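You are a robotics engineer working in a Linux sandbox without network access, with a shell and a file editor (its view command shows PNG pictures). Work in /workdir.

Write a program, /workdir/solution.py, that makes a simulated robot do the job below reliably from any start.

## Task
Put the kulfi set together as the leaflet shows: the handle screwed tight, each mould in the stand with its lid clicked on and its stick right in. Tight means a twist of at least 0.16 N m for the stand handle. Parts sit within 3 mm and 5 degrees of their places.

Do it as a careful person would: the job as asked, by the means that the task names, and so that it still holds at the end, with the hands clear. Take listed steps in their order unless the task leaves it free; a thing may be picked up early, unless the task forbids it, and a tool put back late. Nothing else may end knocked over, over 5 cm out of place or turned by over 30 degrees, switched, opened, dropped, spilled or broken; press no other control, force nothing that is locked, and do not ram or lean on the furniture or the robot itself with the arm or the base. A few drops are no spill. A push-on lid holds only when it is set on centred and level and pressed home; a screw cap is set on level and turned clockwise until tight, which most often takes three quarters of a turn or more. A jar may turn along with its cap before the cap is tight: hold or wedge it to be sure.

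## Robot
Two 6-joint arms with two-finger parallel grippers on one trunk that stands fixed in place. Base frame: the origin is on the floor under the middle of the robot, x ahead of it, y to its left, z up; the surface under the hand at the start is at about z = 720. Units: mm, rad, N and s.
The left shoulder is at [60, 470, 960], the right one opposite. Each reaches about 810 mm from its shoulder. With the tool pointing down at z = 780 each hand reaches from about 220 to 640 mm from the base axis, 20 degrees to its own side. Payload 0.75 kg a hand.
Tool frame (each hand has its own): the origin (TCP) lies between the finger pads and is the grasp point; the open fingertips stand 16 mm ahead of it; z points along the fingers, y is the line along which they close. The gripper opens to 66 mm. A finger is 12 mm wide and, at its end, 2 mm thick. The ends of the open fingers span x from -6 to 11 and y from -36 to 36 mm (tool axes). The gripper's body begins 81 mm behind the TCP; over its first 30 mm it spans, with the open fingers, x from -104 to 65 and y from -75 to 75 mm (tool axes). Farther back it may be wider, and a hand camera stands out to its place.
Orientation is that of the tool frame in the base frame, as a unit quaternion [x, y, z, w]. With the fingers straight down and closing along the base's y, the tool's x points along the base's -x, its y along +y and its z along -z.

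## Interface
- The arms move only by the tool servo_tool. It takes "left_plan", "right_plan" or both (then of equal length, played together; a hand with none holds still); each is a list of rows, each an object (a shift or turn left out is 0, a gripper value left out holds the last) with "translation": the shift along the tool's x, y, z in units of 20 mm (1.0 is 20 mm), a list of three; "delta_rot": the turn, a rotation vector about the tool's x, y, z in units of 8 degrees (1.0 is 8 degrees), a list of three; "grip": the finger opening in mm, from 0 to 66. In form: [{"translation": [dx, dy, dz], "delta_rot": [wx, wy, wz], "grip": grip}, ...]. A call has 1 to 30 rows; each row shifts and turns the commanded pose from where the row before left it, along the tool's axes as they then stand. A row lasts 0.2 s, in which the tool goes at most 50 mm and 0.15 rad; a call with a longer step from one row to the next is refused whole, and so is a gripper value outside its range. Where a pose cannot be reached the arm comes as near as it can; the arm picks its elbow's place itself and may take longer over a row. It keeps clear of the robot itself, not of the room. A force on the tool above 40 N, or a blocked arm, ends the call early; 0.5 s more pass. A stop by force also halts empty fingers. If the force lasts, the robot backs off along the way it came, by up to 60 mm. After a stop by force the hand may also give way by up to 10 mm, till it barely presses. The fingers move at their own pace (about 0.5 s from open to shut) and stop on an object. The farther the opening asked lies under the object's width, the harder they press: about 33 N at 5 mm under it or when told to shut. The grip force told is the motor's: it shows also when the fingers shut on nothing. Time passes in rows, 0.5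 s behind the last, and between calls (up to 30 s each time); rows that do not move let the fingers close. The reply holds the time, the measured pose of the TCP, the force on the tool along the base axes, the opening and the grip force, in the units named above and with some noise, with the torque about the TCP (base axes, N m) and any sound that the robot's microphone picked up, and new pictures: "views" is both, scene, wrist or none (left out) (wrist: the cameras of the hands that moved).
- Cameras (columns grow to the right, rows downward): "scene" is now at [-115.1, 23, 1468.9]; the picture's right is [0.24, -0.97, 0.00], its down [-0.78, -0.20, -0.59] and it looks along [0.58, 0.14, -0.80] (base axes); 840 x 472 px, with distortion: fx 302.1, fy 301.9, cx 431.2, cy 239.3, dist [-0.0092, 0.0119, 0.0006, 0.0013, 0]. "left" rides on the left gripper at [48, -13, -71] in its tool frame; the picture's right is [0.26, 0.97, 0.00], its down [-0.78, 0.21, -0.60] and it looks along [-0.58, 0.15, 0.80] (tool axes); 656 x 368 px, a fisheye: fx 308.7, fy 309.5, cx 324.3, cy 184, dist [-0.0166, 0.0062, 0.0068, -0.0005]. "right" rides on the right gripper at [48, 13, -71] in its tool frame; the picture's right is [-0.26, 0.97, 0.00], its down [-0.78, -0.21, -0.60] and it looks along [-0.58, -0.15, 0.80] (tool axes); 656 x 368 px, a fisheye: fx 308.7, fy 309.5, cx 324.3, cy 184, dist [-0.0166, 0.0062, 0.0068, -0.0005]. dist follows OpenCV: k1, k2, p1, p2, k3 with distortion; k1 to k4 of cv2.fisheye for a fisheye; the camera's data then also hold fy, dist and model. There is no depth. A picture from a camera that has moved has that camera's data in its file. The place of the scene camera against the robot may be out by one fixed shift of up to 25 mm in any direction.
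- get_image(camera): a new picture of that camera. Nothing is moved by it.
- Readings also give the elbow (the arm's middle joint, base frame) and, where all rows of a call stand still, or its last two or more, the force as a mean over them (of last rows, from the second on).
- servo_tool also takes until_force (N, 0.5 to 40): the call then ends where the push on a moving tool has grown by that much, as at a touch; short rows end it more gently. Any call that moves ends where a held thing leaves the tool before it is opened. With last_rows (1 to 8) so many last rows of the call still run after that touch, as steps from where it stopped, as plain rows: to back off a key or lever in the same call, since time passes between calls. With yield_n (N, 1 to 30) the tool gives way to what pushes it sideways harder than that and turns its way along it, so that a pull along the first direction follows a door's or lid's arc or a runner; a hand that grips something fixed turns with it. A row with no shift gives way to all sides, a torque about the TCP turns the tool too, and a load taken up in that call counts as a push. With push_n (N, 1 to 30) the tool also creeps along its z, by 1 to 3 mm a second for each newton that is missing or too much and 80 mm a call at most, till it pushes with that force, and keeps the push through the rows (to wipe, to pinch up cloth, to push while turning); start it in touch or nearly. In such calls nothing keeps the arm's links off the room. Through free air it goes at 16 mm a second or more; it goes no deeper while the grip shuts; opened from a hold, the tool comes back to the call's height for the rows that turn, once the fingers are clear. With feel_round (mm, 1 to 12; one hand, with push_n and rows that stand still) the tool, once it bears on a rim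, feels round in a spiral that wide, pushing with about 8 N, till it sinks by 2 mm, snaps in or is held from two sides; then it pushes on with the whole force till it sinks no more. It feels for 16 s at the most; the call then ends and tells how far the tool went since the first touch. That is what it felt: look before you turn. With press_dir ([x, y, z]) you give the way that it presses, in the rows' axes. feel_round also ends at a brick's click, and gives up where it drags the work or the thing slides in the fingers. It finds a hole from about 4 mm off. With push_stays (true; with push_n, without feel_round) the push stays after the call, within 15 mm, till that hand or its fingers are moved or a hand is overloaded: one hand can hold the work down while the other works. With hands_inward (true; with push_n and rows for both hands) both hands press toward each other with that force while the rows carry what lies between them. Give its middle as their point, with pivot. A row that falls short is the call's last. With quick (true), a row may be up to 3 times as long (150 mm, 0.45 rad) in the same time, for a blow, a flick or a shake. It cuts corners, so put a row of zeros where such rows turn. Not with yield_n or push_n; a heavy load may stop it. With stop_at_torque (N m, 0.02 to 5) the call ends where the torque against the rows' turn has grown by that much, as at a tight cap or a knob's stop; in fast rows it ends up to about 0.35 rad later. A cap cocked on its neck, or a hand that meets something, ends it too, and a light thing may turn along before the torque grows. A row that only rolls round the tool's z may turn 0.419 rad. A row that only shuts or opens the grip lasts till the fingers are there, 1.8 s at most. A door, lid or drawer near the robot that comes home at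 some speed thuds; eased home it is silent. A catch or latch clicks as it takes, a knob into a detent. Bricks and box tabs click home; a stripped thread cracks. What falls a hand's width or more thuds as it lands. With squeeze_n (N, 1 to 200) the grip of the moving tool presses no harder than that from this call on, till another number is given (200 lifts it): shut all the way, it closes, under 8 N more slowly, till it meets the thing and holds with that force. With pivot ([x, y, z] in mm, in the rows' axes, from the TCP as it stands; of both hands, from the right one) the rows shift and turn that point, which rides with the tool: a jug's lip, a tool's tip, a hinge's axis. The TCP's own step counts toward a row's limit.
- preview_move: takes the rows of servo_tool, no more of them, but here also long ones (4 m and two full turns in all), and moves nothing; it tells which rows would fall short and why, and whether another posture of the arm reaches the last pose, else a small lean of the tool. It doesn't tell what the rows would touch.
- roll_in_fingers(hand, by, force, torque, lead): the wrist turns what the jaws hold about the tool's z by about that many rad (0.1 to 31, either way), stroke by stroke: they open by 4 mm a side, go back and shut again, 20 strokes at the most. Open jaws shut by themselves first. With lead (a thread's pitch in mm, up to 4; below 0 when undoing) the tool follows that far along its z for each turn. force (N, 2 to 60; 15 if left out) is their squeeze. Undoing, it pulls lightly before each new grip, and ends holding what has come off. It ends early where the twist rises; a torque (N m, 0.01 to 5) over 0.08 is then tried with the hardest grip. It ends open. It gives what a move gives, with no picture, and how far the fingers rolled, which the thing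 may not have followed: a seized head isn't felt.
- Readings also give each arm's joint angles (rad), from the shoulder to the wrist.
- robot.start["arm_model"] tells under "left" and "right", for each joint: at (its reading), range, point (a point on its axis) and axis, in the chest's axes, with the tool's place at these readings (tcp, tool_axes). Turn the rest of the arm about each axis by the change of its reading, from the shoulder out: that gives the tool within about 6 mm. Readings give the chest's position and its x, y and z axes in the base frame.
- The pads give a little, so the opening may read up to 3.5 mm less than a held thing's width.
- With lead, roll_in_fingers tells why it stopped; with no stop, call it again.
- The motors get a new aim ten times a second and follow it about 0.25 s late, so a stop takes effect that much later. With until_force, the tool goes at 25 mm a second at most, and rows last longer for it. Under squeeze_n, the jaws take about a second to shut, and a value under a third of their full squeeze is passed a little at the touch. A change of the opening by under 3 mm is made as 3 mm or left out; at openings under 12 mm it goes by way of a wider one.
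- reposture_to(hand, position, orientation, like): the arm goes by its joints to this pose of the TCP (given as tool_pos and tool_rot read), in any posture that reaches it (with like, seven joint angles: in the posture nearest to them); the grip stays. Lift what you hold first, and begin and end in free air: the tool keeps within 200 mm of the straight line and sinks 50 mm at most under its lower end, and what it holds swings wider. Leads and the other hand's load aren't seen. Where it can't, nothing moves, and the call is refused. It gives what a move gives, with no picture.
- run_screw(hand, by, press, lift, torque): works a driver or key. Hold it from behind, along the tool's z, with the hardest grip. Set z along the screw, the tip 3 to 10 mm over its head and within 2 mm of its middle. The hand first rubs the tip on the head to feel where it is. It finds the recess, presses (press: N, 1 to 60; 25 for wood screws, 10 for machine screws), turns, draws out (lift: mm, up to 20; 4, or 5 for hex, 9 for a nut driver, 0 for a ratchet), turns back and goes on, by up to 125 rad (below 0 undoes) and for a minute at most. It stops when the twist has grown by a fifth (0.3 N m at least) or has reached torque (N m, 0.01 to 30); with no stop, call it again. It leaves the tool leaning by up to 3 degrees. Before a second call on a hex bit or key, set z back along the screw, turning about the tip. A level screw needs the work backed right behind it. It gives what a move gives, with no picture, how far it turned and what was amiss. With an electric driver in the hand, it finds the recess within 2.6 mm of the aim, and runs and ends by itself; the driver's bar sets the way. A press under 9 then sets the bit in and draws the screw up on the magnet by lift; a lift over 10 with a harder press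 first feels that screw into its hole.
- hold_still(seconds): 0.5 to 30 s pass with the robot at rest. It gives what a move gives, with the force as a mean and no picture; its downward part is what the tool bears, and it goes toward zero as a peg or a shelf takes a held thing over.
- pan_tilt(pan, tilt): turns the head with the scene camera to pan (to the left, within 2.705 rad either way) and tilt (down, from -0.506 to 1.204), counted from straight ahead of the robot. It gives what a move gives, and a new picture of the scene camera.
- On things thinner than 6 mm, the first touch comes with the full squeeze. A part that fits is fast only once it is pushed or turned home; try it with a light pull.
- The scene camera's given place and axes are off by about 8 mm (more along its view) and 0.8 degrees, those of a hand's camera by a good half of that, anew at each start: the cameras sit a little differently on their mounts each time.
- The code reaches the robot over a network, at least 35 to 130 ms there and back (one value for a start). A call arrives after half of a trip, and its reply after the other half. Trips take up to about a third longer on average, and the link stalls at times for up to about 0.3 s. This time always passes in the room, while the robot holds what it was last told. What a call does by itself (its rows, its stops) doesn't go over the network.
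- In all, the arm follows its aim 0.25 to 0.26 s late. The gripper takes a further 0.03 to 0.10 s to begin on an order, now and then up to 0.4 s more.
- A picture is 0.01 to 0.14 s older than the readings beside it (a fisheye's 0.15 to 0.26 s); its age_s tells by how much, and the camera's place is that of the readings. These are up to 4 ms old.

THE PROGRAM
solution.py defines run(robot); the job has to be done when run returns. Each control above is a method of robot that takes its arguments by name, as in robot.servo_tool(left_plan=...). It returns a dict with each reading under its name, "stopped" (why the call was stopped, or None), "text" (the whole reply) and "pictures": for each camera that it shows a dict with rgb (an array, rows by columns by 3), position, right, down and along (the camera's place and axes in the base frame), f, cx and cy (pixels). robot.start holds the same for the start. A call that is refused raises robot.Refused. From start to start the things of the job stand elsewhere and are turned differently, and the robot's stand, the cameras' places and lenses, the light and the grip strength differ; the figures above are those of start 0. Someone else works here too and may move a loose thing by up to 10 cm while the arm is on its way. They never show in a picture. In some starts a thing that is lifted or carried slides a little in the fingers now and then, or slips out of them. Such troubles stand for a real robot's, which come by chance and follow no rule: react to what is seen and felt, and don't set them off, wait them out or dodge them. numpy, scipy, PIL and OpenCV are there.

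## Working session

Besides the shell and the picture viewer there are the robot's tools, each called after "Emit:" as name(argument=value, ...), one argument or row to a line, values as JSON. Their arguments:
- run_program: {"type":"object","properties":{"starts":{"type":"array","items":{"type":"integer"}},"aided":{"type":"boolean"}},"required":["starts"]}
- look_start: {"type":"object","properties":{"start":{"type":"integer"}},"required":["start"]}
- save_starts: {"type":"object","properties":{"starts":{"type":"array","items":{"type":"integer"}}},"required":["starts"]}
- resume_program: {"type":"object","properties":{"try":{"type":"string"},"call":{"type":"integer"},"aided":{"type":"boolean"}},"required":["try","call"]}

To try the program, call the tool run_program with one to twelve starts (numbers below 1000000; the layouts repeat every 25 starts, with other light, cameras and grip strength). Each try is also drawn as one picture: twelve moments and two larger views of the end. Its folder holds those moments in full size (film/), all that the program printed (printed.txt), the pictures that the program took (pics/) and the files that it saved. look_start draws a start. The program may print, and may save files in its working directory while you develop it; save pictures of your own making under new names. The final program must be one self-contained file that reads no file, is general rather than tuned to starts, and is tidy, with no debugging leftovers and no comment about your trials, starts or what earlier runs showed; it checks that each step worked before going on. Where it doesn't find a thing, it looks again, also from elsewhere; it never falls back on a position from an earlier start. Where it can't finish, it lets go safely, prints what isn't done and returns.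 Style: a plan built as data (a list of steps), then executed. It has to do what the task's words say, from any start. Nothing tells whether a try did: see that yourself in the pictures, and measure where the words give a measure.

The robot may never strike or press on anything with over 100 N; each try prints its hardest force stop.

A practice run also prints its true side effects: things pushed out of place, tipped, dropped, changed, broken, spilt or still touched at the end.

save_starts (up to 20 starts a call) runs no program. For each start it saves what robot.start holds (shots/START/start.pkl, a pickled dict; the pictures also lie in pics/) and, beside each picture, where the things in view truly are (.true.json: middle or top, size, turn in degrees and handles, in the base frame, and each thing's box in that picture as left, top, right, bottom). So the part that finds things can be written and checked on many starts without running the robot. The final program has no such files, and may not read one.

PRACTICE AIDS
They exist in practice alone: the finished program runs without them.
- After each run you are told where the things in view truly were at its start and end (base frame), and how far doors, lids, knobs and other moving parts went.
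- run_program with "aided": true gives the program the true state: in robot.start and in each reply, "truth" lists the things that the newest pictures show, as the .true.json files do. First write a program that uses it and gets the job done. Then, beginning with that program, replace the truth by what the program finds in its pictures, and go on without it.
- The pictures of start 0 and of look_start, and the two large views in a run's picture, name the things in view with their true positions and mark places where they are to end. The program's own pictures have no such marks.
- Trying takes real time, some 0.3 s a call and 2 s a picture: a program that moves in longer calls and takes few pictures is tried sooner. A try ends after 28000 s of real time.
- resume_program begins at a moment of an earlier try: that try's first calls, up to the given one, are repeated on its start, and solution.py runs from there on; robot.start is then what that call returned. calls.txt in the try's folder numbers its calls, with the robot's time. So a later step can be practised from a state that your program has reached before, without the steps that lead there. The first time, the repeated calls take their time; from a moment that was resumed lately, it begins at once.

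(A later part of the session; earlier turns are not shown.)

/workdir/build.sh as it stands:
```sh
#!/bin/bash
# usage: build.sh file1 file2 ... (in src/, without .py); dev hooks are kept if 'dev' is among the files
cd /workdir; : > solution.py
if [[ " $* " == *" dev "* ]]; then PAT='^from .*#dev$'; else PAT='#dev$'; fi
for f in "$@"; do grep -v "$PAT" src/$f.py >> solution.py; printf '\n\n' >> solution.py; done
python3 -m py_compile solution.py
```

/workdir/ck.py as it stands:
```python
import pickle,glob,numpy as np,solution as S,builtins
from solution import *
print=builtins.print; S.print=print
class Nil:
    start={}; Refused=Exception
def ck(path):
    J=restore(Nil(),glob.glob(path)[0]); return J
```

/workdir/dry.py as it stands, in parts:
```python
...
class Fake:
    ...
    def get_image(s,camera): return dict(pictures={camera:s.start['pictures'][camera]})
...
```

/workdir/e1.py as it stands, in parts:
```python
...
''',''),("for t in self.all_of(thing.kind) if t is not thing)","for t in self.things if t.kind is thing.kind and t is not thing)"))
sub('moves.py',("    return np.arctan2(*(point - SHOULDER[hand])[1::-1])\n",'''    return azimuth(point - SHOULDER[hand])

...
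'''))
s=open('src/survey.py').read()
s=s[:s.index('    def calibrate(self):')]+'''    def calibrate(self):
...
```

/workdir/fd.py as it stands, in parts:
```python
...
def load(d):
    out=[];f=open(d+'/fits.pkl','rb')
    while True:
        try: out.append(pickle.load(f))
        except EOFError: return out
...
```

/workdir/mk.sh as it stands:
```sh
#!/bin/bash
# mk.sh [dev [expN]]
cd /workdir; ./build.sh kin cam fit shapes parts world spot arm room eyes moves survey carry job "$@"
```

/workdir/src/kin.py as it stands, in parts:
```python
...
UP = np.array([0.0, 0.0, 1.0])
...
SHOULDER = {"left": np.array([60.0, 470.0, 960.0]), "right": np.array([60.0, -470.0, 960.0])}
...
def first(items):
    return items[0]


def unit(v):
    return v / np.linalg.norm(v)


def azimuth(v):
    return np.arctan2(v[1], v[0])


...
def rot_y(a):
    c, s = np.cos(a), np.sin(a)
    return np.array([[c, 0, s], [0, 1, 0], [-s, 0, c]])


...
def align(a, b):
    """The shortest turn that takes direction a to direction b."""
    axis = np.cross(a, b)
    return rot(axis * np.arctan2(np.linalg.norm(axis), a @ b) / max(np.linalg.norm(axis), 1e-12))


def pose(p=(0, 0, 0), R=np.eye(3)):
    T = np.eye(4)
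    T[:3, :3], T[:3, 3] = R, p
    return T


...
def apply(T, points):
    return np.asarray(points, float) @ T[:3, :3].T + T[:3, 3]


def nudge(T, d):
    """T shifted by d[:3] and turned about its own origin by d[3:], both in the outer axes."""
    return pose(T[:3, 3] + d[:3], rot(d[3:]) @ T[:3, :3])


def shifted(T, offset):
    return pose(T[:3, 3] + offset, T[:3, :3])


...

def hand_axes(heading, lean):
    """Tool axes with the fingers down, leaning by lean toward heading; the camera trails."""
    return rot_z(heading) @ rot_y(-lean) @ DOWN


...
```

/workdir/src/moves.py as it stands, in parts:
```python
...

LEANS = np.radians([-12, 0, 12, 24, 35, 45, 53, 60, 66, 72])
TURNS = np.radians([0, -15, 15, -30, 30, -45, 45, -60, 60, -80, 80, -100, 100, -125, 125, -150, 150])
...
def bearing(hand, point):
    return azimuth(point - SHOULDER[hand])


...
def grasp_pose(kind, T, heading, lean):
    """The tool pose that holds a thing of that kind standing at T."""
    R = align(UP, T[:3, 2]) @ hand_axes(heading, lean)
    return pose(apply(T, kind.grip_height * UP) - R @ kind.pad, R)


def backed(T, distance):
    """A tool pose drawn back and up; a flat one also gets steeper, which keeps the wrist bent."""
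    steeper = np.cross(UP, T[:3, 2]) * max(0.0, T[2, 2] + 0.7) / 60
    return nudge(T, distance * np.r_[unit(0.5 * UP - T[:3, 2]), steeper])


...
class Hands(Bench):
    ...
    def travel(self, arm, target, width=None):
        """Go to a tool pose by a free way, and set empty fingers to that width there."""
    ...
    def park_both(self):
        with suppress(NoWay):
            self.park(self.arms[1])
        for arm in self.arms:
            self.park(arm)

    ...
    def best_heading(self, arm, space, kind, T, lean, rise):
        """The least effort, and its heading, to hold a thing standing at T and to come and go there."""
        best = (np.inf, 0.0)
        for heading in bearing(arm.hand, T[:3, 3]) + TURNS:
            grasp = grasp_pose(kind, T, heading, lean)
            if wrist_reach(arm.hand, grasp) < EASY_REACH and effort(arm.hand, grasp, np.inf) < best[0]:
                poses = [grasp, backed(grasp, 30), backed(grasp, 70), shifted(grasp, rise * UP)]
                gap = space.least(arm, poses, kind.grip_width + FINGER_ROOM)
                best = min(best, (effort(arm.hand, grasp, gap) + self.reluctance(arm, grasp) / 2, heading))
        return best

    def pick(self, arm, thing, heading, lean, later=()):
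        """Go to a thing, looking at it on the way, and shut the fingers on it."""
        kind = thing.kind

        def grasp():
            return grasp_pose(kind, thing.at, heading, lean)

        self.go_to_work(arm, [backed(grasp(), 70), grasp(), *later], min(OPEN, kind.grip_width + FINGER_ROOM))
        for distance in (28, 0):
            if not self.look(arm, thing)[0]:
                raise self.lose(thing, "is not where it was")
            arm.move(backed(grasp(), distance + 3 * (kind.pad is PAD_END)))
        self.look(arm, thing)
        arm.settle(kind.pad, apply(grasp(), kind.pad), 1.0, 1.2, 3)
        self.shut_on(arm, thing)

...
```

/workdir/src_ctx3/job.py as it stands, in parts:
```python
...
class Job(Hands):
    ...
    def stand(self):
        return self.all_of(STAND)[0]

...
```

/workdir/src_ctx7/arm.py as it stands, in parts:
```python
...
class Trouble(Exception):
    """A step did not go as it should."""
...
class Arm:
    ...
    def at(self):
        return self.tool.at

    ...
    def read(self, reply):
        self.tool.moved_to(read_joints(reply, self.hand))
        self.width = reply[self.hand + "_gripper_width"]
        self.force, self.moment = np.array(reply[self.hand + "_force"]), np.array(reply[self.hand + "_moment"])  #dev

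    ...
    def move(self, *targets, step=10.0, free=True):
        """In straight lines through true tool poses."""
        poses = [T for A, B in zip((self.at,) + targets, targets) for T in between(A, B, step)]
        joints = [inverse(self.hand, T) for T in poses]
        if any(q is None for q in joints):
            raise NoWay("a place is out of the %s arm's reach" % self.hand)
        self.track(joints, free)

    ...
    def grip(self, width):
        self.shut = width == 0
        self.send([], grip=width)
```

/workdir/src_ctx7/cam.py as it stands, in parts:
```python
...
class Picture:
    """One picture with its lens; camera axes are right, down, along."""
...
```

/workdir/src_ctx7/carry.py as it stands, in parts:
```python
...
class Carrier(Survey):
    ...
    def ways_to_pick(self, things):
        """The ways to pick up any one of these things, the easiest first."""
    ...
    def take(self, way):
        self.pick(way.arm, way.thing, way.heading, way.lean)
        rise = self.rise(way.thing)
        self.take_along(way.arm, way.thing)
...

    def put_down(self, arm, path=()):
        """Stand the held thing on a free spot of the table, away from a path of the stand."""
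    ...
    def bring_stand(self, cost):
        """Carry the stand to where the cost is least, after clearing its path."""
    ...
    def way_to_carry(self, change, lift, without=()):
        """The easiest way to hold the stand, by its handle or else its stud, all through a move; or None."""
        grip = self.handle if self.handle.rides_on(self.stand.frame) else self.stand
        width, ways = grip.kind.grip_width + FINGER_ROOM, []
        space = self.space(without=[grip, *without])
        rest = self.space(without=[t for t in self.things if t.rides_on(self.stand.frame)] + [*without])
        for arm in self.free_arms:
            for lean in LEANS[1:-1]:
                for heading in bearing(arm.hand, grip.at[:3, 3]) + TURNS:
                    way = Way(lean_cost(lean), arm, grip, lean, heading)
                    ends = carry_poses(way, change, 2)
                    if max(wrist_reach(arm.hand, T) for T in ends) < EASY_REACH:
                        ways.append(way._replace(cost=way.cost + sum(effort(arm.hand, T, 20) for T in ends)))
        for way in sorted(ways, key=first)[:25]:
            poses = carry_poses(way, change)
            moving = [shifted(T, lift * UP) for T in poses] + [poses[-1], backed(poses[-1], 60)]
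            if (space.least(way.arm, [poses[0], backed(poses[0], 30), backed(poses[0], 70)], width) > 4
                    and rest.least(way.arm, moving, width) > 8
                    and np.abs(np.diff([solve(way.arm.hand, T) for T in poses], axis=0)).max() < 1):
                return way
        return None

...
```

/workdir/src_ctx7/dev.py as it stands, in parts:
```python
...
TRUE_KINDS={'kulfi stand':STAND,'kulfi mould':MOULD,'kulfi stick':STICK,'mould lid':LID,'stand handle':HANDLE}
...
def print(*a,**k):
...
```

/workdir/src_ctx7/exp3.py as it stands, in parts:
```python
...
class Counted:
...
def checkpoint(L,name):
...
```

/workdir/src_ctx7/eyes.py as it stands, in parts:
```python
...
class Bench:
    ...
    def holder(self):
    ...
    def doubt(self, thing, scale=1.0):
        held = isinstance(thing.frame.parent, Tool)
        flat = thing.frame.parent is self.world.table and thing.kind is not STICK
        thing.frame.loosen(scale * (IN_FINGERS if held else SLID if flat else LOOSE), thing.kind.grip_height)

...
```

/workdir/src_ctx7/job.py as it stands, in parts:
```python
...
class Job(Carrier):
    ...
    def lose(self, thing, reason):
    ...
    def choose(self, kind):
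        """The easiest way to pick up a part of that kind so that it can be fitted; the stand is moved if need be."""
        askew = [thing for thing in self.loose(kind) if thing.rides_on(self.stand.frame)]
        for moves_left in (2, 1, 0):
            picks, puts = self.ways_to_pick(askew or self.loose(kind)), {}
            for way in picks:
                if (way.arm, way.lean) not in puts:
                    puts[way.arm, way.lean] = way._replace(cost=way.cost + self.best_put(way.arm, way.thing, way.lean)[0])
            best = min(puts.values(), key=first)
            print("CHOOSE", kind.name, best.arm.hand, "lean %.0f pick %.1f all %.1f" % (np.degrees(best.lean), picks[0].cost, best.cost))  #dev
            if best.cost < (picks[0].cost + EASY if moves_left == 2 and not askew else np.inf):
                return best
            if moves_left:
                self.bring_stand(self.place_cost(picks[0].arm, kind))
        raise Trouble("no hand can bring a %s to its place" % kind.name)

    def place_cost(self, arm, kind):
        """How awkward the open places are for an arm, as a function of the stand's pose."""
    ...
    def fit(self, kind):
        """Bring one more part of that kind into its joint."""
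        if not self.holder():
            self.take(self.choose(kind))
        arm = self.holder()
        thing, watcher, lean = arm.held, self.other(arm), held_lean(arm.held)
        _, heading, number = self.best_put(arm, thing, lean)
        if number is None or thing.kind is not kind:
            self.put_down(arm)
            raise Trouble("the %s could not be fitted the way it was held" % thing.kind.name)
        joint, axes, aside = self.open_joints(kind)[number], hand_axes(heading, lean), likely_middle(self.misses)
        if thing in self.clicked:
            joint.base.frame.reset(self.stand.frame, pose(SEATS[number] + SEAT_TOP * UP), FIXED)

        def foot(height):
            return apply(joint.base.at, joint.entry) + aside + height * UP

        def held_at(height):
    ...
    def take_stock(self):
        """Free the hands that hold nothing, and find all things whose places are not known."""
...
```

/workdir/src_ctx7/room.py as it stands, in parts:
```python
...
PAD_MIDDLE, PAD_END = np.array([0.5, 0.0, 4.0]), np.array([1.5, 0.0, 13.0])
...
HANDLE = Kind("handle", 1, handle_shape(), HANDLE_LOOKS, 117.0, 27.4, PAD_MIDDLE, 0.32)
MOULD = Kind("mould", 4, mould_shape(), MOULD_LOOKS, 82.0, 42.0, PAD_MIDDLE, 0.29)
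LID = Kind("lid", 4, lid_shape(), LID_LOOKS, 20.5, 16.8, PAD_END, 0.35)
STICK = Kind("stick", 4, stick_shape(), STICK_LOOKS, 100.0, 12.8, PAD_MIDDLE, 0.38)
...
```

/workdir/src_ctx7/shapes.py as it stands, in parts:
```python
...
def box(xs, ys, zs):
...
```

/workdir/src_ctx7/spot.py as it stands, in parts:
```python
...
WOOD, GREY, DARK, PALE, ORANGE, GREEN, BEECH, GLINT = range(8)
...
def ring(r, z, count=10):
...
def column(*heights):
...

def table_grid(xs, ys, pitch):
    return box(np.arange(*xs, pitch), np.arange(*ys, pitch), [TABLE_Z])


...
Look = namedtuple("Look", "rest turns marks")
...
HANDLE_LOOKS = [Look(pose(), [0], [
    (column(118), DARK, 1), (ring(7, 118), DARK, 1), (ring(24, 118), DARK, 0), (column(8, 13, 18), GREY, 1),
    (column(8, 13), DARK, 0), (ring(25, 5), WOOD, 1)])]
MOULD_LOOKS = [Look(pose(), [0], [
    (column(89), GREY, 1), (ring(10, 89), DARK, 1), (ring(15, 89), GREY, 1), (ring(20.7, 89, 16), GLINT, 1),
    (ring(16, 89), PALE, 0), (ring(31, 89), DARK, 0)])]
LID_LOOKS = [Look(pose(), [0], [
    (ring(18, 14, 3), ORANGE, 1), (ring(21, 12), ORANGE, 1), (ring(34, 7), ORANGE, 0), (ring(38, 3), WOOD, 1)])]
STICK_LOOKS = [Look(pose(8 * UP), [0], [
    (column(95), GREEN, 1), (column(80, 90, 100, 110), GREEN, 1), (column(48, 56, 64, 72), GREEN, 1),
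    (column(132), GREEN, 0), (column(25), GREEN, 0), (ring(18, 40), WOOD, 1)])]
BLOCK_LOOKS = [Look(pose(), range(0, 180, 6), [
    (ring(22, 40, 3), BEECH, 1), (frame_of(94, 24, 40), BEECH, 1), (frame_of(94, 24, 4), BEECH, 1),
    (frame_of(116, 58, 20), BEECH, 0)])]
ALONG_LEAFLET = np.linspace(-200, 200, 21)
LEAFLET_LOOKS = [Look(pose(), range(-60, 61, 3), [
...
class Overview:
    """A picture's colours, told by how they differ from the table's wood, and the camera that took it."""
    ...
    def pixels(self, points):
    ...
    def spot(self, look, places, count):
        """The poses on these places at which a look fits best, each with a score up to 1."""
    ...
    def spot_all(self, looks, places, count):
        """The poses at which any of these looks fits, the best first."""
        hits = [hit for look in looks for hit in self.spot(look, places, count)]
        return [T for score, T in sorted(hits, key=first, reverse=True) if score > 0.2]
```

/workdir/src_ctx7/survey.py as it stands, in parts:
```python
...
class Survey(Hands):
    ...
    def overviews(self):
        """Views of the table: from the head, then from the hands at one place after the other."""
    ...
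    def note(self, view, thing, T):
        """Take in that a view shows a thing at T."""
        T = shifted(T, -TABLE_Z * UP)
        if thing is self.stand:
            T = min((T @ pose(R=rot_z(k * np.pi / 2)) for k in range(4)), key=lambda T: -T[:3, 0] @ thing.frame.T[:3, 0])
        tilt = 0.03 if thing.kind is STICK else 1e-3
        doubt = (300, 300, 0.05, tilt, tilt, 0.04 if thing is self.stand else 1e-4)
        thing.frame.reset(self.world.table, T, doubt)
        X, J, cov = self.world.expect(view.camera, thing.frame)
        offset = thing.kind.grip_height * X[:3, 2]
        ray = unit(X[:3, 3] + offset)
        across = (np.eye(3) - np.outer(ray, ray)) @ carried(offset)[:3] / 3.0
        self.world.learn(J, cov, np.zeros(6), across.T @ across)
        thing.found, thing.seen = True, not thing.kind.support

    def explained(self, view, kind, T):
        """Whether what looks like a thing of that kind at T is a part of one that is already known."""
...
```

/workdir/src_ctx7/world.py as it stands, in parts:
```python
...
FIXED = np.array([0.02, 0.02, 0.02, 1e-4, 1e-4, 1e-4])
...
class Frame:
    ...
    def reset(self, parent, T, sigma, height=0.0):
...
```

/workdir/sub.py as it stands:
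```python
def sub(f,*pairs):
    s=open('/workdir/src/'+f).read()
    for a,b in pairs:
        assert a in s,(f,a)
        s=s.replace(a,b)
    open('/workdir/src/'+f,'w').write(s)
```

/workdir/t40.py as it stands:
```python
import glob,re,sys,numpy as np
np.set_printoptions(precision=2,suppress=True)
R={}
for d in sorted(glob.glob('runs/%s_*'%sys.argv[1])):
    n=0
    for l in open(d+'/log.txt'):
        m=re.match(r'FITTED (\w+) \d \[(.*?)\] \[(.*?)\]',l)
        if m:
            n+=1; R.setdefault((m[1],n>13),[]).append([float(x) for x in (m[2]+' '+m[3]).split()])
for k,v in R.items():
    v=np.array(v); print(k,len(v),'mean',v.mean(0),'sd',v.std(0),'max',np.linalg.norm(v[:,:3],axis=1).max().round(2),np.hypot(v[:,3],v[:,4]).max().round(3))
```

```bash
cd /workdir
cat > src/exp13.py <<'EOF'
def run(robot):
    robot=Counted(robot); J=Job(robot); J.take_stock(); rng=np.random.default_rng(int(J.stand.at[0,3]))
    for kind in (HANDLE,MOULD,STICK,LID,STICK,MOULD):
        try:
            J.take(J.ways_to_pick([t for t in J.things if t.kind is kind])[0]); arm=J.holder(); t=arm.held
            arm.move(shifted(arm.at,30*UP))
            out=unit((arm.at[:3,3]-SHOULDER[arm.hand])*(1,1,0))
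            a=rng.uniform(0,6.3)
            with suppress(NoWay): J.travel(arm,nudge(arm.at,np.r_[-out*(110 if kind is STICK else 20),(0.1 if kind is LID else 0.3)*np.array([np.cos(a),np.sin(a),0])]))
            arm.grip(66); J.lose(t,''); J.stand.seen=True
            arm.move(shifted(arm.at,50*UP))
        except Trouble as e: print('TROUBLE',e)
    J.park_both(); J.read(robot.hold_still(seconds=10)); robot.get_image(camera='scene'); checkpoint(J,'drop')
    for v in J.overviews(): pickle.dump(dict(view=robot.n,cam=v.camera.at),_DUMP)
    _DUMP.flush()
EOF
./mk.sh dev exp13; ./clean.sh; du -sh runs
```

```text
/dev/vda        252G  8.7G   73G  11% /
7.0G	runs
```

Emit:
run_program(
  starts=[66,67,68,69],
  aided=true,
)

```text
start 66: the program ran to its end; ended at 188 s after 81 calls; force stops 0; side effects: none; picture: runs/028_start66/film.png
truly, at the start (base frame, mm): kulfi stand middle [357.0, -123.0, 754.0], turned -29.0 degrees; kulfi mould middle [312.0, 159.0, 765.0], turned -157.0 degrees; kulfi stick middle [540.0, -320.0, 785.0], turned -136.0 degrees; kulfi mould middle [390.0, 250.0, 765.0], turned 95.0 degrees; kulfi stick middle [504.0, -354.0, 785.0], turned -136.0 degrees; kulfi mould middle [420.0, 119.0, 765.0], turned 68.0 degrees; kulfi stick middle [468.0, -389.0, 785.0], turned -136.0 degrees; kulfi mould middle [477.0, 238.0, 765.0], turned -104.0 degrees; kulfi stick middle [431.0, -422.0, 785.0], turned -136.0 degrees; mould lid middle [276.0, -271.0, 731.0], turned -89.0 degrees; mould lid middle [252.0, -362.0, 731.0], turned -77.0 degrees; mould lid middle [352.0, -286.0, 731.0], turned -85.0 degrees; mould lid middle [328.0, -367.0, 731.0], turned -107.0 degrees; stand handle middle [576.0, 33.0, 785.0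], turned -75.0 degrees; stick block middle [487.0, -371.0, 740.0], turned -136.0 degrees
truly, at the end (base frame, mm): kulfi stand middle [357.0, -123.0, 754.0], turned -29.0 degrees; kulfi mould middle [312.0, 159.0, 765.0], turned -157.0 degrees; kulfi stick middle [540.0, -320.0, 785.0], turned -136.0 degrees; kulfi mould middle [390.0, 250.0, 765.0], turned 95.0 degrees; kulfi stick middle [504.0, -354.0, 785.0], turned -136.0 degrees; kulfi mould middle [420.0, 119.0, 765.0], turned 68.0 degrees; kulfi stick middle [468.0, -389.0, 785.0], turned -136.0 degrees; kulfi mould middle [477.0, 238.0, 765.0], turned -104.0 degrees; kulfi stick middle [431.0, -422.0, 785.0], turned -136.0 degrees; mould lid middle [276.0, -271.0, 731.0], turned -89.0 degrees; mould lid middle [252.0, -362.0, 731.0], turned -77.0 degrees; mould lid middle [352.0, -286.0, 731.0], turned -85.0 degrees; mould lid middle [328.0, -367.0, 731.0], turned -107.0 degrees; stand handle middle [614.0, 63.0, 733.0], turned -74.0 degrees; leaflet middle [716.0, -257.0, 853.0], turned -98.0 degrees; stick block middle [487.0, -371.0, 740.0], turned -136.0 degrees

start 67: the program ran to its end; ended at 161 s after 77 calls; force stops 0; side effects: none; picture: runs/028_start67/film.png
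truly, at the start (base frame, mm): kulfi stand middle [489.0, 58.0, 754.0], turned 101.0 degrees; kulfi mould middle [371.0, 225.0, 765.0], turned -93.0 degrees; kulfi stick middle [623.0, -138.0, 785.0], turned -125.0 degrees; kulfi mould middle [575.0, 363.0, 765.0], turned -106.0 degrees; kulfi stick middle [594.0, -179.0, 785.0], turned -125.0 degrees; kulfi mould middle [467.0, 202.0, 765.0], turned 70.0 degrees; kulfi stick middle [565.0, -220.0, 785.0], turned -125.0 degrees; kulfi mould middle [676.0, 186.0, 765.0], turned 84.0 degrees; kulfi stick middle [536.0, -258.0, 785.0], turned -125.0 degrees; mould lid middle [342.0, -151.0, 731.0], turned -120.0 degrees; mould lid middle [316.0, -290.0, 731.0], turned -106.0 degrees; mould lid middle [445.0, -162.0, 731.0], turned -83.0 degrees; mould lid middle [445.0, -242.0, 731.0], turned -67.0 degrees; stand handle middle [628.0, 75.0, 785.0], turned -101.0 degrees; stick block middle [580.0, -198.0, 740.0], turned -125.0 degrees
truly, at the end (base frame, mm): kulfi stand middle [489.0, 58.0, 754.0], turned 101.0 degrees; kulfi mould middle [371.0, 225.0, 765.0], turned -93.0 degrees; kulfi stick middle [623.0, -138.0, 785.0], turned -125.0 degrees; kulfi mould middle [575.0, 363.0, 765.0], turned -106.0 degrees; kulfi stick middle [594.0, -179.0, 785.0], turned -125.0 degrees; kulfi mould middle [467.0, 202.0, 765.0], turned 70.0 degrees; kulfi stick middle [565.0, -220.0, 785.0], turned -125.0 degrees; kulfi mould middle [676.0, 186.0, 765.0], turned 84.0 degrees; kulfi stick middle [536.0, -258.0, 785.0], turned -125.0 degrees; mould lid middle [342.0, -151.0, 731.0], turned -120.0 degrees; mould lid middle [316.0, -290.0, 731.0], turned -106.0 degrees; mould lid middle [445.0, -162.0, 731.0], turned -83.0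 degrees; mould lid middle [445.0, -242.0, 731.0], turned -67.0 degrees; stand handle middle [576.0, 128.0, 733.0], turned -167.0 degrees; stick block middle [580.0, -198.0, 740.0], turned -125.0 degrees; leaflet middle [834.0, -26.0, 853.0], turned -99.0 degrees

start 68: the program ran to its end; ended at 147 s after 74 calls; force stops 0; side effects: none; picture: runs/028_start68/film.png
truly, at the start (base frame, mm): kulfi stand middle [573.0, 94.0, 754.0], turned -159.0 degrees; kulfi mould middle [421.0, 83.0, 765.0], turned 56.0 degrees; kulfi stick middle [636.0, -50.0, 785.0], turned -81.0 degrees; kulfi mould middle [423.0, 399.0, 765.0], turned 29.0 degrees; kulfi stick middle [644.0, -99.0, 785.0], turned -81.0 degrees; kulfi mould middle [364.0, 189.0, 765.0], turned -59.0 degrees; kulfi stick middle [652.0, -149.0, 785.0], turned -81.0 degrees; kulfi mould middle [421.0, 271.0, 765.0], turned 160.0 degrees; kulfi stick middle [657.0, -197.0, 785.0], turned -81.0 degrees; mould lid middle [400.0, -115.0, 731.0], turned -63.0 degrees; mould lid middle [426.0, -196.0, 731.0], turned -94.0 degrees; mould lid middle [402.0, 4.0, 731.0], turned -74.0 degrees; mould lid middle [516.0, -118.0, 731.0], turned -46.0 degrees; stand handle middle [613.0, 291.0, 785.0], turned -106.0 degrees; stick block middle [647.0, -123.0, 740.0], turned -81.0 degrees
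truly, at the end (base frame, mm): kulfi stand middle [573.0, 94.0, 754.0], turned -159.0 degrees; kulfi mould middle [421.0, 83.0, 765.0], turned 56.0 degrees; kulfi stick middle [636.0, -50.0, 785.0], turned -81.0 degrees; kulfi mould middle [423.0, 399.0, 765.0], turned 29.0 degrees; kulfi stick middle [644.0, -99.0, 785.0], turned -81.0 degrees; kulfi mould middle [364.0, 189.0, 765.0], turned -59.0 degrees; kulfi stick middle [652.0, -149.0, 785.0], turned -81.0 degrees; kulfi mould middle [421.0, 271.0, 765.0], turned 160.0 degrees; kulfi stick middle [657.0, -197.0, 785.0], turned -81.0 degrees; mould lid middle [400.0, -115.0, 731.0], turned -63.0 degrees; mould lid middle [426.0, -196.0, 731.0], turned -94.0 degrees; mould lid middle [402.0, 4.0, 731.0], turned -74.0 degrees; mould lid middle [516.0, -118.0, 731.0], turned -46.0 degrees; stand handle middle [546.0, 330.0, 733.0], turned -128.0 degrees; stick block middle [647.0, -123.0, 740.0], turned -81.0 degrees; leaflet middle [885.0, 157.0, 853.0], turned -76.0 degrees

start 69: the program ran to its end; ended at 157 s after 81 calls; force stops 0; side effects: none; picture: runs/028_start69/film.png
truly, at the start (base frame, mm): kulfi stand middle [589.0, 35.0, 754.0], turned 130.0 degrees; kulfi mould middle [418.0, 38.0, 765.0], turned -121.0 degrees; kulfi stick middle [570.0, -135.0, 785.0], turned -96.0 degrees; kulfi mould middle [404.0, 305.0, 765.0], turned 108.0 degrees; kulfi stick middle [565.0, -184.0, 785.0], turned -96.0 degrees; kulfi mould middle [562.0, 210.0, 765.0], turned -150.0 degrees; kulfi stick middle [559.0, -234.0, 785.0], turned -96.0 degrees; kulfi mould middle [430.0, 214.0, 765.0], turned 17.0 degrees; kulfi stick middle [552.0, -282.0, 785.0], turned -96.0 degrees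; mould lid middle [385.0, -63.0, 731.0], turned -65.0 degrees; mould lid middle [370.0, -147.0, 731.0], turned -87.0 degrees; mould lid middle [466.0, -132.0, 731.0], turned -74.0 degrees; mould lid middle [426.0, -235.0, 731.0], turned -121.0 degrees; stand handle middle [497.0, 240.0, 785.0], turned -91.0 degrees; stick block middle [562.0, -208.0, 740.0], turned -96.0 degrees
truly, at the end (base frame, mm): kulfi stand middle [589.0, 35.0, 754.0], turned 130.0 degrees; kulfi mould middle [418.0, 38.0, 765.0], turned -121.0 degrees; kulfi stick middle [570.0, -135.0, 785.0], turned -96.0 degrees; kulfi mould middle [404.0, 305.0, 765.0], turned 108.0 degrees; kulfi stick middle [565.0, -184.0, 785.0], turned -96.0 degrees; kulfi mould middle [562.0, 210.0, 765.0], turned -150.0 degrees; kulfi stick middle [559.0, -234.0, 785.0], turned -96.0 degrees; kulfi mould middle [430.0, 214.0, 765.0], turned 17.0 degrees; kulfi stick middle [552.0, -282.0, 785.0], turned -96.0 degrees; mould lid middle [385.0, -63.0, 731.0], turned -65.0 degrees; mould lid middle [370.0, -147.0, 731.0], turned -87.0 degrees; mould lid middle [466.0, -132.0, 731.0], turned -74.0 degrees; mould lid middle [426.0, -235.0, 731.0], turned -121.0 degrees; stand handle middle [470.0, 194.0, 733.0], turned 0.0 degrees; stick block middle [562.0, -208.0, 740.0], turned -96.0 degrees; leaflet middle [824.0, -39.0, 853.0], turned -87.0 degrees
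```

```bash
cd /workdir && grep -h TROUBLE runs/028_start66/log.txt; python3 - <<'EOF'
from sub import sub
sub('exp13.py',("arm.grip(66); J.lose(t,''); J.stand.seen=True","arm.grip(66); arm.held=None; t.frame.reset(J.world.table,pose((3000,0,0)),FIXED); gone.append(t)"),
("J.take_stock();","J.take_stock(); gone=[];"),("(HANDLE,MOULD,STICK,LID,STICK,MOULD)","(MOULD,LID,STICK,STICK,MOULD)"),
("    J.park_both();","    for t in gone: J.lose(t,'')\n    J.in_doubt=True; J.park_both();"))
EOF
./mk.sh dev exp13; ls runs/028_start66 runs/028_start66/pics | tr '\n' ' ' | cut -c1-900
```

```text
TROUBLE no hand can get at a mould
TROUBLE no hand can get at a stick
TROUBLE no hand can get at a lid
TROUBLE no hand can get at a stick
TROUBLE no hand can get at a mould
runs/028_start66: calls.txt drop_49.ck film film.png fits.pkl log.txt o0009_right.jpg o0010_right.jpg o0012_right.jpg o0014_right.jpg o0016_left.jpg o0018_left.jpg o0021_left.jpg o0023_left.jpg o0024_left.jpg o0026_left.jpg o0028_right.jpg o0030_right.jpg o0033_left.jpg o0035_left.jpg o0037_left.jpg o0040_left.jpg pics printed.txt solution.py  runs/028_start66/pics: 000_left.json 000_left.png 000_right.json 000_right.png 000_scene.json 000_scene.png 007_scene.json 007_scene.png 008_scene.json 008_scene.png 011_right.json 011_right.png 012_right.json 012_right.png 014_right.json 014_right.png 017_right.json 017_right.png 020_left.json 020_left.png 023_left.json 023_left.png 027_left.json 027_left.png 030_left.json 030_left.png 031_left.json 031_left.png 034_left.json 034_left.png 037_right.json 037_right.png 039_right.json 039_right.png 043_left.json 043_left.png 045_left.json 045_left.pn
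```

Emit:
run_program(
  starts=[66,67,69],
  aided=true,
)

```text
start 66: the program ran to its end; ended at 251 s after 138 calls; force stops 0; side effects: none; picture: runs/029_start66/film.png
truly, at the start (base frame, mm): kulfi stand middle [357.0, -123.0, 754.0], turned -29.0 degrees; kulfi mould middle [312.0, 159.0, 765.0], turned -157.0 degrees; kulfi stick middle [540.0, -320.0, 785.0], turned -136.0 degrees; kulfi mould middle [390.0, 250.0, 765.0], turned 95.0 degrees; kulfi stick middle [504.0, -354.0, 785.0], turned -136.0 degrees; kulfi mould middle [420.0, 119.0, 765.0], turned 68.0 degrees; kulfi stick middle [468.0, -389.0, 785.0], turned -136.0 degrees; kulfi mould middle [477.0, 238.0, 765.0], turned -104.0 degrees; kulfi stick middle [431.0, -422.0, 785.0], turned -136.0 degrees; mould lid middle [276.0, -271.0, 731.0], turned -89.0 degrees; mould lid middle [252.0, -362.0, 731.0], turned -77.0 degrees; mould lid middle [352.0, -286.0, 731.0], turned -85.0 degrees; mould lid middle [328.0, -367.0, 731.0], turned -107.0 degrees; stand handle middle [576.0, 33.0, 785.0], turned -75.0 degrees; stick block middle [487.0, -371.0, 740.0], turned -136.0 degrees
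truly, at the end (base frame, mm): kulfi stand middle [357.0, -123.0, 754.0], turned -29.0 degrees; kulfi mould middle [312.0, 159.0, 765.0], turned -157.0 degrees; kulfi stick middle [434.0, -278.0, 726.0], turned 74.0 degrees; kulfi mould middle [406.0, 233.0, 737.0], turned 54.0 degrees; kulfi stick middle [372.0, -428.0, 726.0], turned 8.0 degrees; kulfi mould middle [436.0, 144.0, 737.0], turned 100.0 degrees; kulfi stick middle [469.0, -391.0, 785.0], turned -137.0 degrees; kulfi mould middle [477.0, 238.0, 765.0], turned -104.0 degrees; kulfi stick middle [431.0, -422.0, 785.0], turned -136.0 degrees; mould lid middle [276.0, -271.0, 731.0], turned -89.0 degrees; mould lid middle [252.0, -362.0, 731.0], turned -77.0 degrees; mould lid middle [328.0, -298.0, 731.0], turned -98.0 degrees; mould lid middle [328.0, -367.0, 731.0], turned -107.0 degrees; stand handle middle [576.0, 33.0, 785.0], turned -75.0 degrees; leaflet middle [716.0, -257.0, 853.0], turned -98.0 degrees; stick block middle [487.0, -371.0, 740.0], turned -136.0 degrees

start 67: the program ran to its end; ended at 249 s after 138 calls; force stops 0; side effects: none; picture: runs/029_start67/film.png
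truly, at the start (base frame, mm): kulfi stand middle [489.0, 58.0, 754.0], turned 101.0 degrees; kulfi mould middle [371.0, 225.0, 765.0], turned -93.0 degrees; kulfi stick middle [623.0, -138.0, 785.0], turned -125.0 degrees; kulfi mould middle [575.0, 363.0, 765.0], turned -106.0 degrees; kulfi stick middle [594.0, -179.0, 785.0], turned -125.0 degrees; kulfi mould middle [467.0, 202.0, 765.0], turned 70.0 degrees; kulfi stick middle [565.0, -220.0, 785.0], turned -125.0 degrees; kulfi mould middle [676.0, 186.0, 765.0], turned 84.0 degrees; kulfi stick middle [536.0, -258.0, 785.0], turned -125.0 degrees; mould lid middle [342.0, -151.0, 731.0], turned -120.0 degrees; mould lid middle [316.0, -290.0, 731.0], turned -106.0 degrees; mould lid middle [445.0, -162.0, 731.0], turned -83.0 degrees; mould lid middle [445.0, -242.0, 731.0], turned -67.0 degrees; stand handle middle [628.0, 75.0, 785.0], turned -101.0 degrees; stick block middle [580.0, -198.0, 740.0], turned -125.0 degrees
truly, at the end (base frame, mm): kulfi stand middle [489.0, 58.0, 754.0], turned 101.0 degrees; kulfi mould middle [371.0, 225.0, 765.0], turned -93.0 degrees; kulfi stick middle [623.0, -138.0, 785.0], turned -125.0 degrees; kulfi mould middle [551.0, 394.0, 737.0], turned -156.0 degrees; kulfi stick middle [594.0, -179.0, 785.0], turned -125.0 degrees; kulfi mould middle [491.0, 199.0, 737.0], turned 70.0 degrees; kulfi stick middle [567.0, -155.0, 726.0], turned -37.0 degrees; kulfi mould middle [676.0, 186.0, 765.0], turned 84.0 degrees; kulfi stick middle [383.0, -345.0, 726.0], turned -49.0 degrees; mould lid middle [342.0, -151.0, 731.0], turned -120.0 degrees; mould lid middle [316.0, -290.0, 731.0], turned -106.0 degrees; mould lid middle [438.0, -178.0, 731.0], turned -79.0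 degrees; mould lid middle [445.0, -242.0, 731.0], turned -67.0 degrees; stand handle middle [628.0, 75.0, 785.0], turned -101.0 degrees; stick block middle [580.0, -198.0, 740.0], turned -125.0 degrees; leaflet middle [834.0, -26.0, 853.0], turned -99.0 degrees

start 69: the program ran to its end; ended at 260 s after 141 calls; force stops 0; side effects: none; picture: runs/029_start69/film.png
truly, at the start (base frame, mm): kulfi stand middle [589.0, 35.0, 754.0], turned 130.0 degrees; kulfi mould middle [418.0, 38.0, 765.0], turned -121.0 degrees; kulfi stick middle [570.0, -135.0, 785.0], turned -96.0 degrees; kulfi mould middle [404.0, 305.0, 765.0], turned 108.0 degrees; kulfi stick middle [565.0, -184.0, 785.0], turned -96.0 degrees; kulfi mould middle [562.0, 210.0, 765.0], turned -150.0 degrees; kulfi stick middle [559.0, -234.0, 785.0], turned -96.0 degrees; kulfi mould middle [430.0, 214.0, 765.0], turned 17.0 degrees; kulfi stick middle [552.0, -282.0, 785.0], turned -96.0 degrees; mould lid middle [385.0, -63.0, 731.0], turned -65.0 degrees; mould lid middle [370.0, -147.0, 731.0], turned -87.0 degrees; mould lid middle [466.0, -132.0, 731.0], turned -74.0 degrees; mould lid middle [426.0, -235.0, 731.0], turned -121.0 degrees; stand handle middle [497.0, 240.0, 785.0], turned -91.0 degrees; stick block middle [562.0, -208.0, 740.0], turned -96.0 degrees
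truly, at the end (base frame, mm): kulfi stand middle [589.0, 35.0, 754.0], turned 130.0 degrees; kulfi mould middle [382.0, 70.0, 737.0], turned -126.0 degrees; kulfi stick middle [570.0, -135.0, 785.0], turned -96.0 degrees; kulfi mould middle [423.0, 312.0, 737.0], turned 89.0 degrees; kulfi stick middle [565.0, -185.0, 785.0], turned -96.0 degrees; kulfi mould middle [562.0, 210.0, 765.0], turned -150.0 degrees; kulfi stick middle [508.0, -376.0, 726.0], turned -16.0 degrees; kulfi mould middle [430.0, 214.0, 765.0], turned 17.0 degrees; kulfi stick middle [385.0, -331.0, 726.0], turned -78.0 degrees; mould lid middle [362.0, -89.0, 731.0], turned -54.0 degrees; mould lid middle [370.0, -147.0, 731.0], turned -87.0 degrees; mould lid middle [466.0, -132.0, 731.0], turned -74.0 degrees; mould lid middle [426.0, -235.0, 731.0], turned -121.0 degrees; stand handle middle [497.0, 240.0, 785.0], turned -91.0 degrees; stick block middle [562.0, -208.0, 740.0], turned -96.0 degrees; leaflet middle [824.0, -39.0, 853.0], turned -87.0 degrees
```

```bash
cd /workdir && cat fd.py; cat > ly.py <<'EOF'
from ck import *
import json,cv2
from fd import load
def picture(path):
    d=json.load(open(path[:-4]+'.json')); d['rgb']=cv2.imread(path)[...,::-1].copy(); return Picture(d)
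def records(run):
    f=open(run+'/fits.pkl','rb'); out=[]
    while True:
        try: out.append(pickle.load(f))
        except Exception: return out
def pics(run):
    R=[r for r in records(run) if 'truth' in r]; P=sorted(glob.glob(run+'/pics/*.png'),key=lambda p:int(p.split('/')[-1].split('_')[0]))[3:]
    return [(r['n'],p,r['truth']) for r,p in zip(R,P)]
RUNS=sorted(glob.glob('runs/028_*')+glob.glob('runs/029_*'))
def case(run):
    J=ck(run+'/drop_*.ck'); n,p,tr=[x for x in pics(run) if x[0]==J.robot.n][0]
    V=Overview(picture(p),J.head,J.places)
    return J,V,[t for t in tr if t['tilt']>45]
if __name__=='__main__':
    tiles=[]
    for run in RUNS:
        J,V,L=case(run)
        for t in L:
            u,v=V.pixels(np.array([t['centre']]))[0].astype(int); print(run[-11:],t['name'],t['centre'],t['yaw'],t['tilt'],t['foot_top_z'])
            tiles.append(cv2.resize(V.picture.rgb[v-32:v+32,u-32:u+32,::-1],None,fx=3,fy=3,interpolation=cv2.INTER_CUBIC))
    while len(tiles)%6: tiles.append(0*tiles[0])
    cv2.imwrite('v/ly.png',np.vstack([np.hstack(tiles[i:i+6]) for i in range(0,len(tiles),6)]))
EOF
python3 ly.py
```

```text
"""fit dumps"""
import pickle,glob,json,os,numpy as np,cv2
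import solution as S
from solution import *
import builtins; print=builtins.print
KN={k.name:k for k in KINDS}
def load(d):
    out=[];f=open(d+'/fits.pkl','rb')
    while True:
        try: out.append(pickle.load(f))
        except EOFError: return out
_pics={}
def pic(d,n):
    if d not in _pics:
        calls=[int(l.split()[0]) for l in open(d+'/calls.txt') if 'get_image' in l or 'pan_tilt' in l]
        fs=sorted((f for f in glob.glob(d+'/pics/*.png') if not os.path.basename(f).startswith('000')),key=lambda f:int(os.path.basename(f).split('_')[0]))
        assert len(fs)==len(calls),(len(fs),len(calls)); _pics[d]=dict(zip(calls,fs))
    f=_pics[d][n]; j=json.load(open(f[:-3]+'json')); j['rgb']=cv2.imread(f)[...,::-1]
    return Picture(j)
def blk(r): return [(finger_solids(a[1]) if isinstance(a,tuple) else BODY if a=='body' else KN[a].shape,b.astype(float),c) for a,b,c in r['bl']]
028_start66 stand handle [614.0, 63.0, 733.0] -74.0 89 [718.0, 748.0]
028_start67 stand handle [576.0, 128.0, 733.0] -167.0 89 [712.0, 754.0]
028_start68 stand handle [546.0, 330.0, 733.0] -128.0 89 [718.0, 748.0]
028_start69 stand handle [470.0, 194.0, 733.0] 0.0 89 [712.0, 754.0]
029_start66 kulfi stick [434.0, -278.0, 726.0] 74.0 90 [718.0, 734.0]
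029_start66 kulfi mould [406.0, 233.0, 737.0] 54.0 84 [703.0, 771.0]
029_start66 kulfi stick [372.0, -428.0, 726.0] 8.0 90 [718.0, 734.0]
029_start66 kulfi mould [436.0, 144.0, 737.0] 100.0 84 [704.0, 771.0]
029_start67 kulfi mould [551.0, 394.0, 737.0] -156.0 84 [706.0, 769.0]
029_start67 kulfi mould [491.0, 199.0, 737.0] 70.0 84 [711.0, 763.0]
029_start67 kulfi stick [567.0, -155.0, 726.0] -37.0 90 [718.0, 734.0]
029_start67 kulfi stick [383.0, -345.0, 726.0] -49.0 90 [718.0, 734.0]
029_start69 kulfi mould [382.0, 70.0, 737.0] -126.0 84 [710.0, 765.0]
029_start69 kulfi mould [423.0, 312.0, 737.0] 89.0 84 [705.0, 769.0]
029_start69 kulfi stick [508.0, -376.0, 726.0] -16.0 90 [717.0, 735.0]
029_start69 kulfi stick [385.0, -331.0, 726.0] -78.0 90 [718.0, 734.0]
```

View /workdir/v/ly.png

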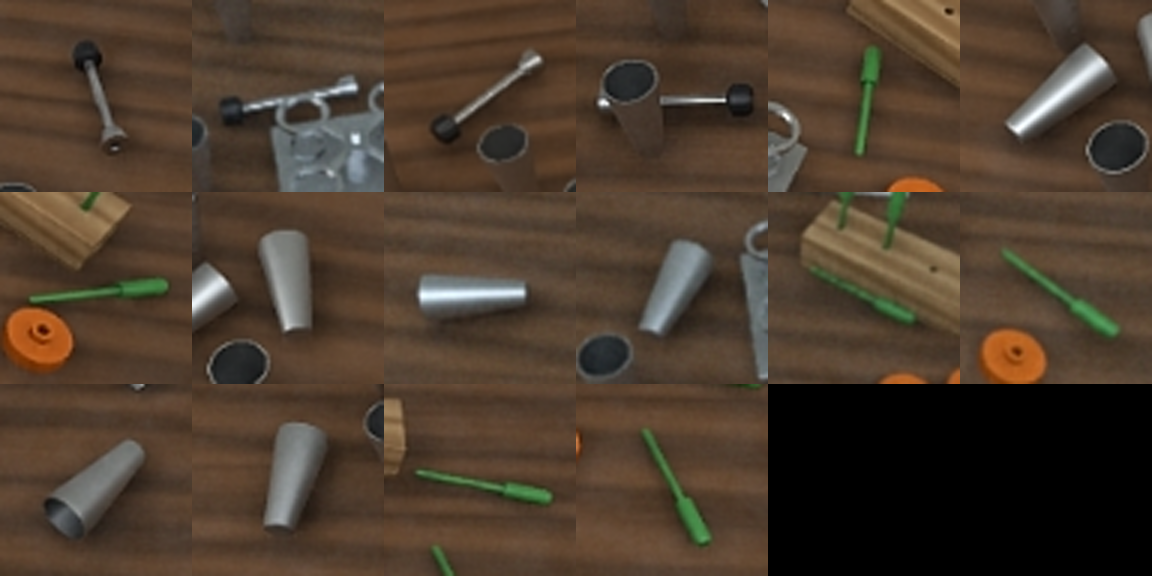

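```bash
cd /workdir && cat > e2.py <<'EOF'
from sub import sub
sub('kin.py',("def hand_axes(heading, lean):",'''def lies(T):
    return T[2, 2] < 0.5


def hand_axes(heading, lean):'''))
sub('spot.py',('''def table_grid(''','''def lying(height, radius, slope=0.0):
    """The pose of a thing that lies along x, with the ring at that height of its own on the origin."""
    R = rot_y(np.pi / 2 - slope)
    return pose(radius * UP - height * R[:, 2], R)


def flanks(*points):
    return np.vstack([points, np.multiply(points, (1, -1, 1))])


def table_grid('''),
('''    (column(8, 13), DARK, 0), (ring(25, 5), WOOD, 1)])]
''','''    (column(8, 13), DARK, 0), (ring(25, 5), WOOD, 1)])]
HANDLE_LOOKS += [Look(lying(118, 13.6, 0.006), range(0, 360, 3), [
    (column(13), DARK, 1), (ring(7, 13), DARK, 1), (ring(24, 13), DARK, 0),
    (box([-25, -40, -55, -70, -85, -100, -112], [0], [13]), GREY, 1), (box([-25, -45, -65, -85], [-14, 14], [13]), WOOD, 1)])]
'''),
('''(ring(31, 89), DARK, 0)])]
''','''(ring(31, 89), DARK, 0)])]
MOULD_LOOKS += [Look(lying(82, 21.0, 0.104), range(0, 360, 6), [
    (box([-37], [0], [17]), GREY, 1), (flanks((0, 12, 21), (-25, 9, 18), (-50, 7, 16), (-75, 5, 13)), GREY, 1),
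    (flanks((0, 28, 21), (-25, 25, 18), (-50, 22, 16), (-75, 19, 13)), GREY, 0),
    (flanks((28, 8, 24), (-96, 5, 11)), GREY, 0)])]
'''),
('''(ring(18, 40), WOOD, 1)])]
''','''(ring(18, 40), WOOD, 1)])]
STICK_LOOKS += [Look(lying(100, 6.4), range(0, 360, 3), [
    (column(6), GREEN, 1), (box([-18, -6, 6], [-3, 3], [6]), GREEN, 1), (box([-35, -55, -75, -90], [0], [6]), GREEN, 1),
    (box([-45, -65, -85], [-8, 8], [6]), GREEN, 0), (box([-112, 24], [0], [6]), GREEN, 0)])]
'''),
('''        """The poses at which any of these looks fits, the best first."""
        hits = [hit for look in looks for hit in self.spot(look, places, count)]
        return [T for score, T in sorted(hits, key=first, reverse=True) if score > 0.2]
''','''        """The poses at which any of these looks fits, the likeliest first."""
        hits = [(score / (3 if lies(T) else 1), T)
                for look in looks for score, T in self.spot(look, places, count) if score > 0.2]
        return [T for _, T in sorted(hits, key=first, reverse=True)]
'''))
sub('survey.py',('''        tilt = 0.03 if thing.kind is STICK else 1e-3
        doubt = (300, 300, 0.05, tilt, tilt, 0.04 if thing is self.stand else 1e-4)
        thing.frame.reset(self.world.table, T, doubt)
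''','''        tilt = 0.03 if thing.kind is STICK else 1e-3
        turn = 0.07 if lies(T) else 0.04 if thing is self.stand else 1e-4
        thing.frame.reset(self.world.table, T, (300, 300, 0.05, tilt, tilt, turn), thing.kind.grip_height)
'''))
sub('eyes.py',("self.world.table and thing.kind is not STICK","self.world.table and (thing.kind is not STICK or lies(thing.at))"))
sub('moves.py',('''    """The tool pose that holds a thing of that kind standing at T."""
    R = align(UP, T[:3, 2]) @ hand_axes(heading, lean)
    return pose(apply(T, kind.grip_height * UP) - R @ kind.pad, R)
''','''    """The tool pose that holds a thing of that kind at T; heading and lean count as if it were tipped upright."""
    R = align(UP, T[:3, 2]) @ hand_axes(heading, lean)
    pad = np.maximum(kind.pad, (20.5 - kind.grip_width / 2) * UP) if lies(T) else kind.pad
    return pose(apply(T, kind.grip_height * UP) - R @ pad, R)
'''),
("to hold a thing standing at T and","to hold a thing at T and"),
("        for heading in bearing(arm.hand, T[:3, 3]) + TURNS:\n            grasp =","        for heading in (azimuth(T[:3, 2]) if lies(T) else bearing(arm.hand, T[:3, 3])) + TURNS:\n            grasp ="),
("60, 66, 72]","60, 66, 72, 81, 90]"),("3 * (kind.pad is PAD_END)","3 * (kind.pad is PAD_END or lies(thing.at))"))
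sub('carry.py',("LEANS[1:-1]","LEANS[1:9]"))
sub('job.py',('''        raise Trouble("no hand can bring a %s to its place" % kind.name)
''','''        if kind is STICK:
            raise Trouble("no hand can bring a stick to its place")
        return picks[0]
'''),
('''            self.put_down(arm)
            raise Trouble("the %s could''','''            if thing.kind is kind is STICK:
                self.bring_stand(self.place_cost(arm, kind))
            else:
                self.put_down(arm)
            raise Trouble("the %s could'''))
EOF
python3 e2.py && ./mk.sh dev && cat > t43.py <<'EOF'
from ly import *
import time
for run in RUNS:
    J,V,L=case(run); t0=time.time()
    for k in {t.kind for t in J.missing}:
        hits=sorted([(s/(3 if lies(T) else 1),s,T) for look in k.looks for s,T in V.spot(look,J.places,k.count+4) if s>0.1],key=first,reverse=True); o=[]
        for _,s,T in hits:
            c=apply(T,k.height/2*UP); d=min(np.linalg.norm(c-t['centre']) for t in L if TRUE_KINDS[t['name']] is k)
            if not J.explained(V,k,T) or d<25: o.append('%s%.2f%s%s'%('L' if lies(T) else 'u',s,'*%d@%d'%(d,np.degrees(azimuth(T[:3,2]))) if d<25 else '','E'*J.explained(V,k,T)))
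        print(run[-11:],k.name,*o,'%.0fs'%(time.time()-t0))
EOF
python3 t43.py
```

```text
028_start66 handle L1.00*13@14 u0.27 u0.15 u0.14 L0.35 L0.33 u0.10 2s
028_start67 handle L0.43*3@111 L0.32 L0.30 2s
028_start68 handle L0.69*4@147 u0.17 L0.36 L0.34 u0.10 2s
028_start69 handle u0.25 L0.53*5@-102 L0.52*2@78E L0.33 L0.33 2sTraceback (most recent call last):
  File "/workdir/t43.py", line 8, in <module>
    c=apply(T,k.height/2*UP); d=min(np.linalg.norm(c-t['centre']) for t in L if TRUE_KINDS[t['name']] is k)
                                ~~~^^^^^^^^^^^^^^^^^^^^^^^^^^^^^^^^^^^^^^^^^^^^^^^^^^^^^^^^^^^^^^^^^^^^^^^^
ValueError: min() iterable argument is empty
```

```bash
cd /workdir && sed -i 's/for k in {t.kind for t in J.missing}:/for k in {t.kind for t in J.missing}-{LID}:/; s/for run in RUNS:/for run in RUNS[4:]:/' t43.py && python3 t43.py; ls runs/02[89]*/*.ck; cat src/exp9.py | head -20
```

```text
029_start66 mould u0.44 u0.44 u0.41 u0.38 u0.37 L1.00*7@12 L1.00*4@-39 L0.72*5@134 L0.72*15@180 L0.68 L0.61 3s
029_start66 stick u0.80 u0.71 u0.39 L0.96*1@-16 L0.92*8@-87 L0.53*1@162 L0.45*2@102 4s
029_start67 mould u0.46 u0.44 u0.43 u0.41 u0.39 L0.98*7@-18 L0.81*5@93 L0.70*3@156 L0.66*11@-80 L0.51 L0.47 3s
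029_start67 stick u0.32 L0.59*5@-138 L0.48*9@-130 L0.40*4@38 L0.38*8@47 3s
029_start69 mould u0.51 u0.40 u0.39 u0.39 u0.38 L1.00*2@0 L1.00*0@144 L0.81*14@-37 L0.71*8@169 L0.61 2s
029_start69 stick L0.92*4@-169 L0.49*2@-105 L0.48*3@7 L0.40*6@70 3s
runs/028_start66/drop_49.ck
runs/028_start67/drop_45.ck
runs/028_start68/drop_42.ck
runs/028_start69/drop_49.ck
runs/029_start66/drop_106.ck
runs/029_start67/drop_106.ck
runs/029_start69/drop_109.ck
def run(robot):
    J=Job(Counted(robot)); J.from_truth(); Job.on_table=lambda s,p,r:p[0]-r>240 and abs(p[1])+r<480 and p[0]<650
    for A in J.arms: A.stay()
    for A in J.arms: J.park(A)
    J.robot.get_image(camera='scene')
    for A in J.arms[::-1]:
        C=J.stand.at[:3,3]+40*UP; b=bearing(A.hand,C)
        for t,ln,d in((0,0.3,330),(0.6,0.3,300),(-0.6,0.3,300),(0,0.5,260)):
            T=J.view_pose(A,C,b+t,ln,d)
            if inverse(A.hand,T,EASY_REACH) is not None: J.make_room(A,T); J.travel(A,T); J.look(A,J.stand)
    J.place_stand(); J.fit(HANDLE); checkpoint(J,'set'); J.screw(); checkpoint(J,'screwed')
    for k in ON_STAND:
        for i in range(4): J.fit(k); checkpoint(J,k.name)
```

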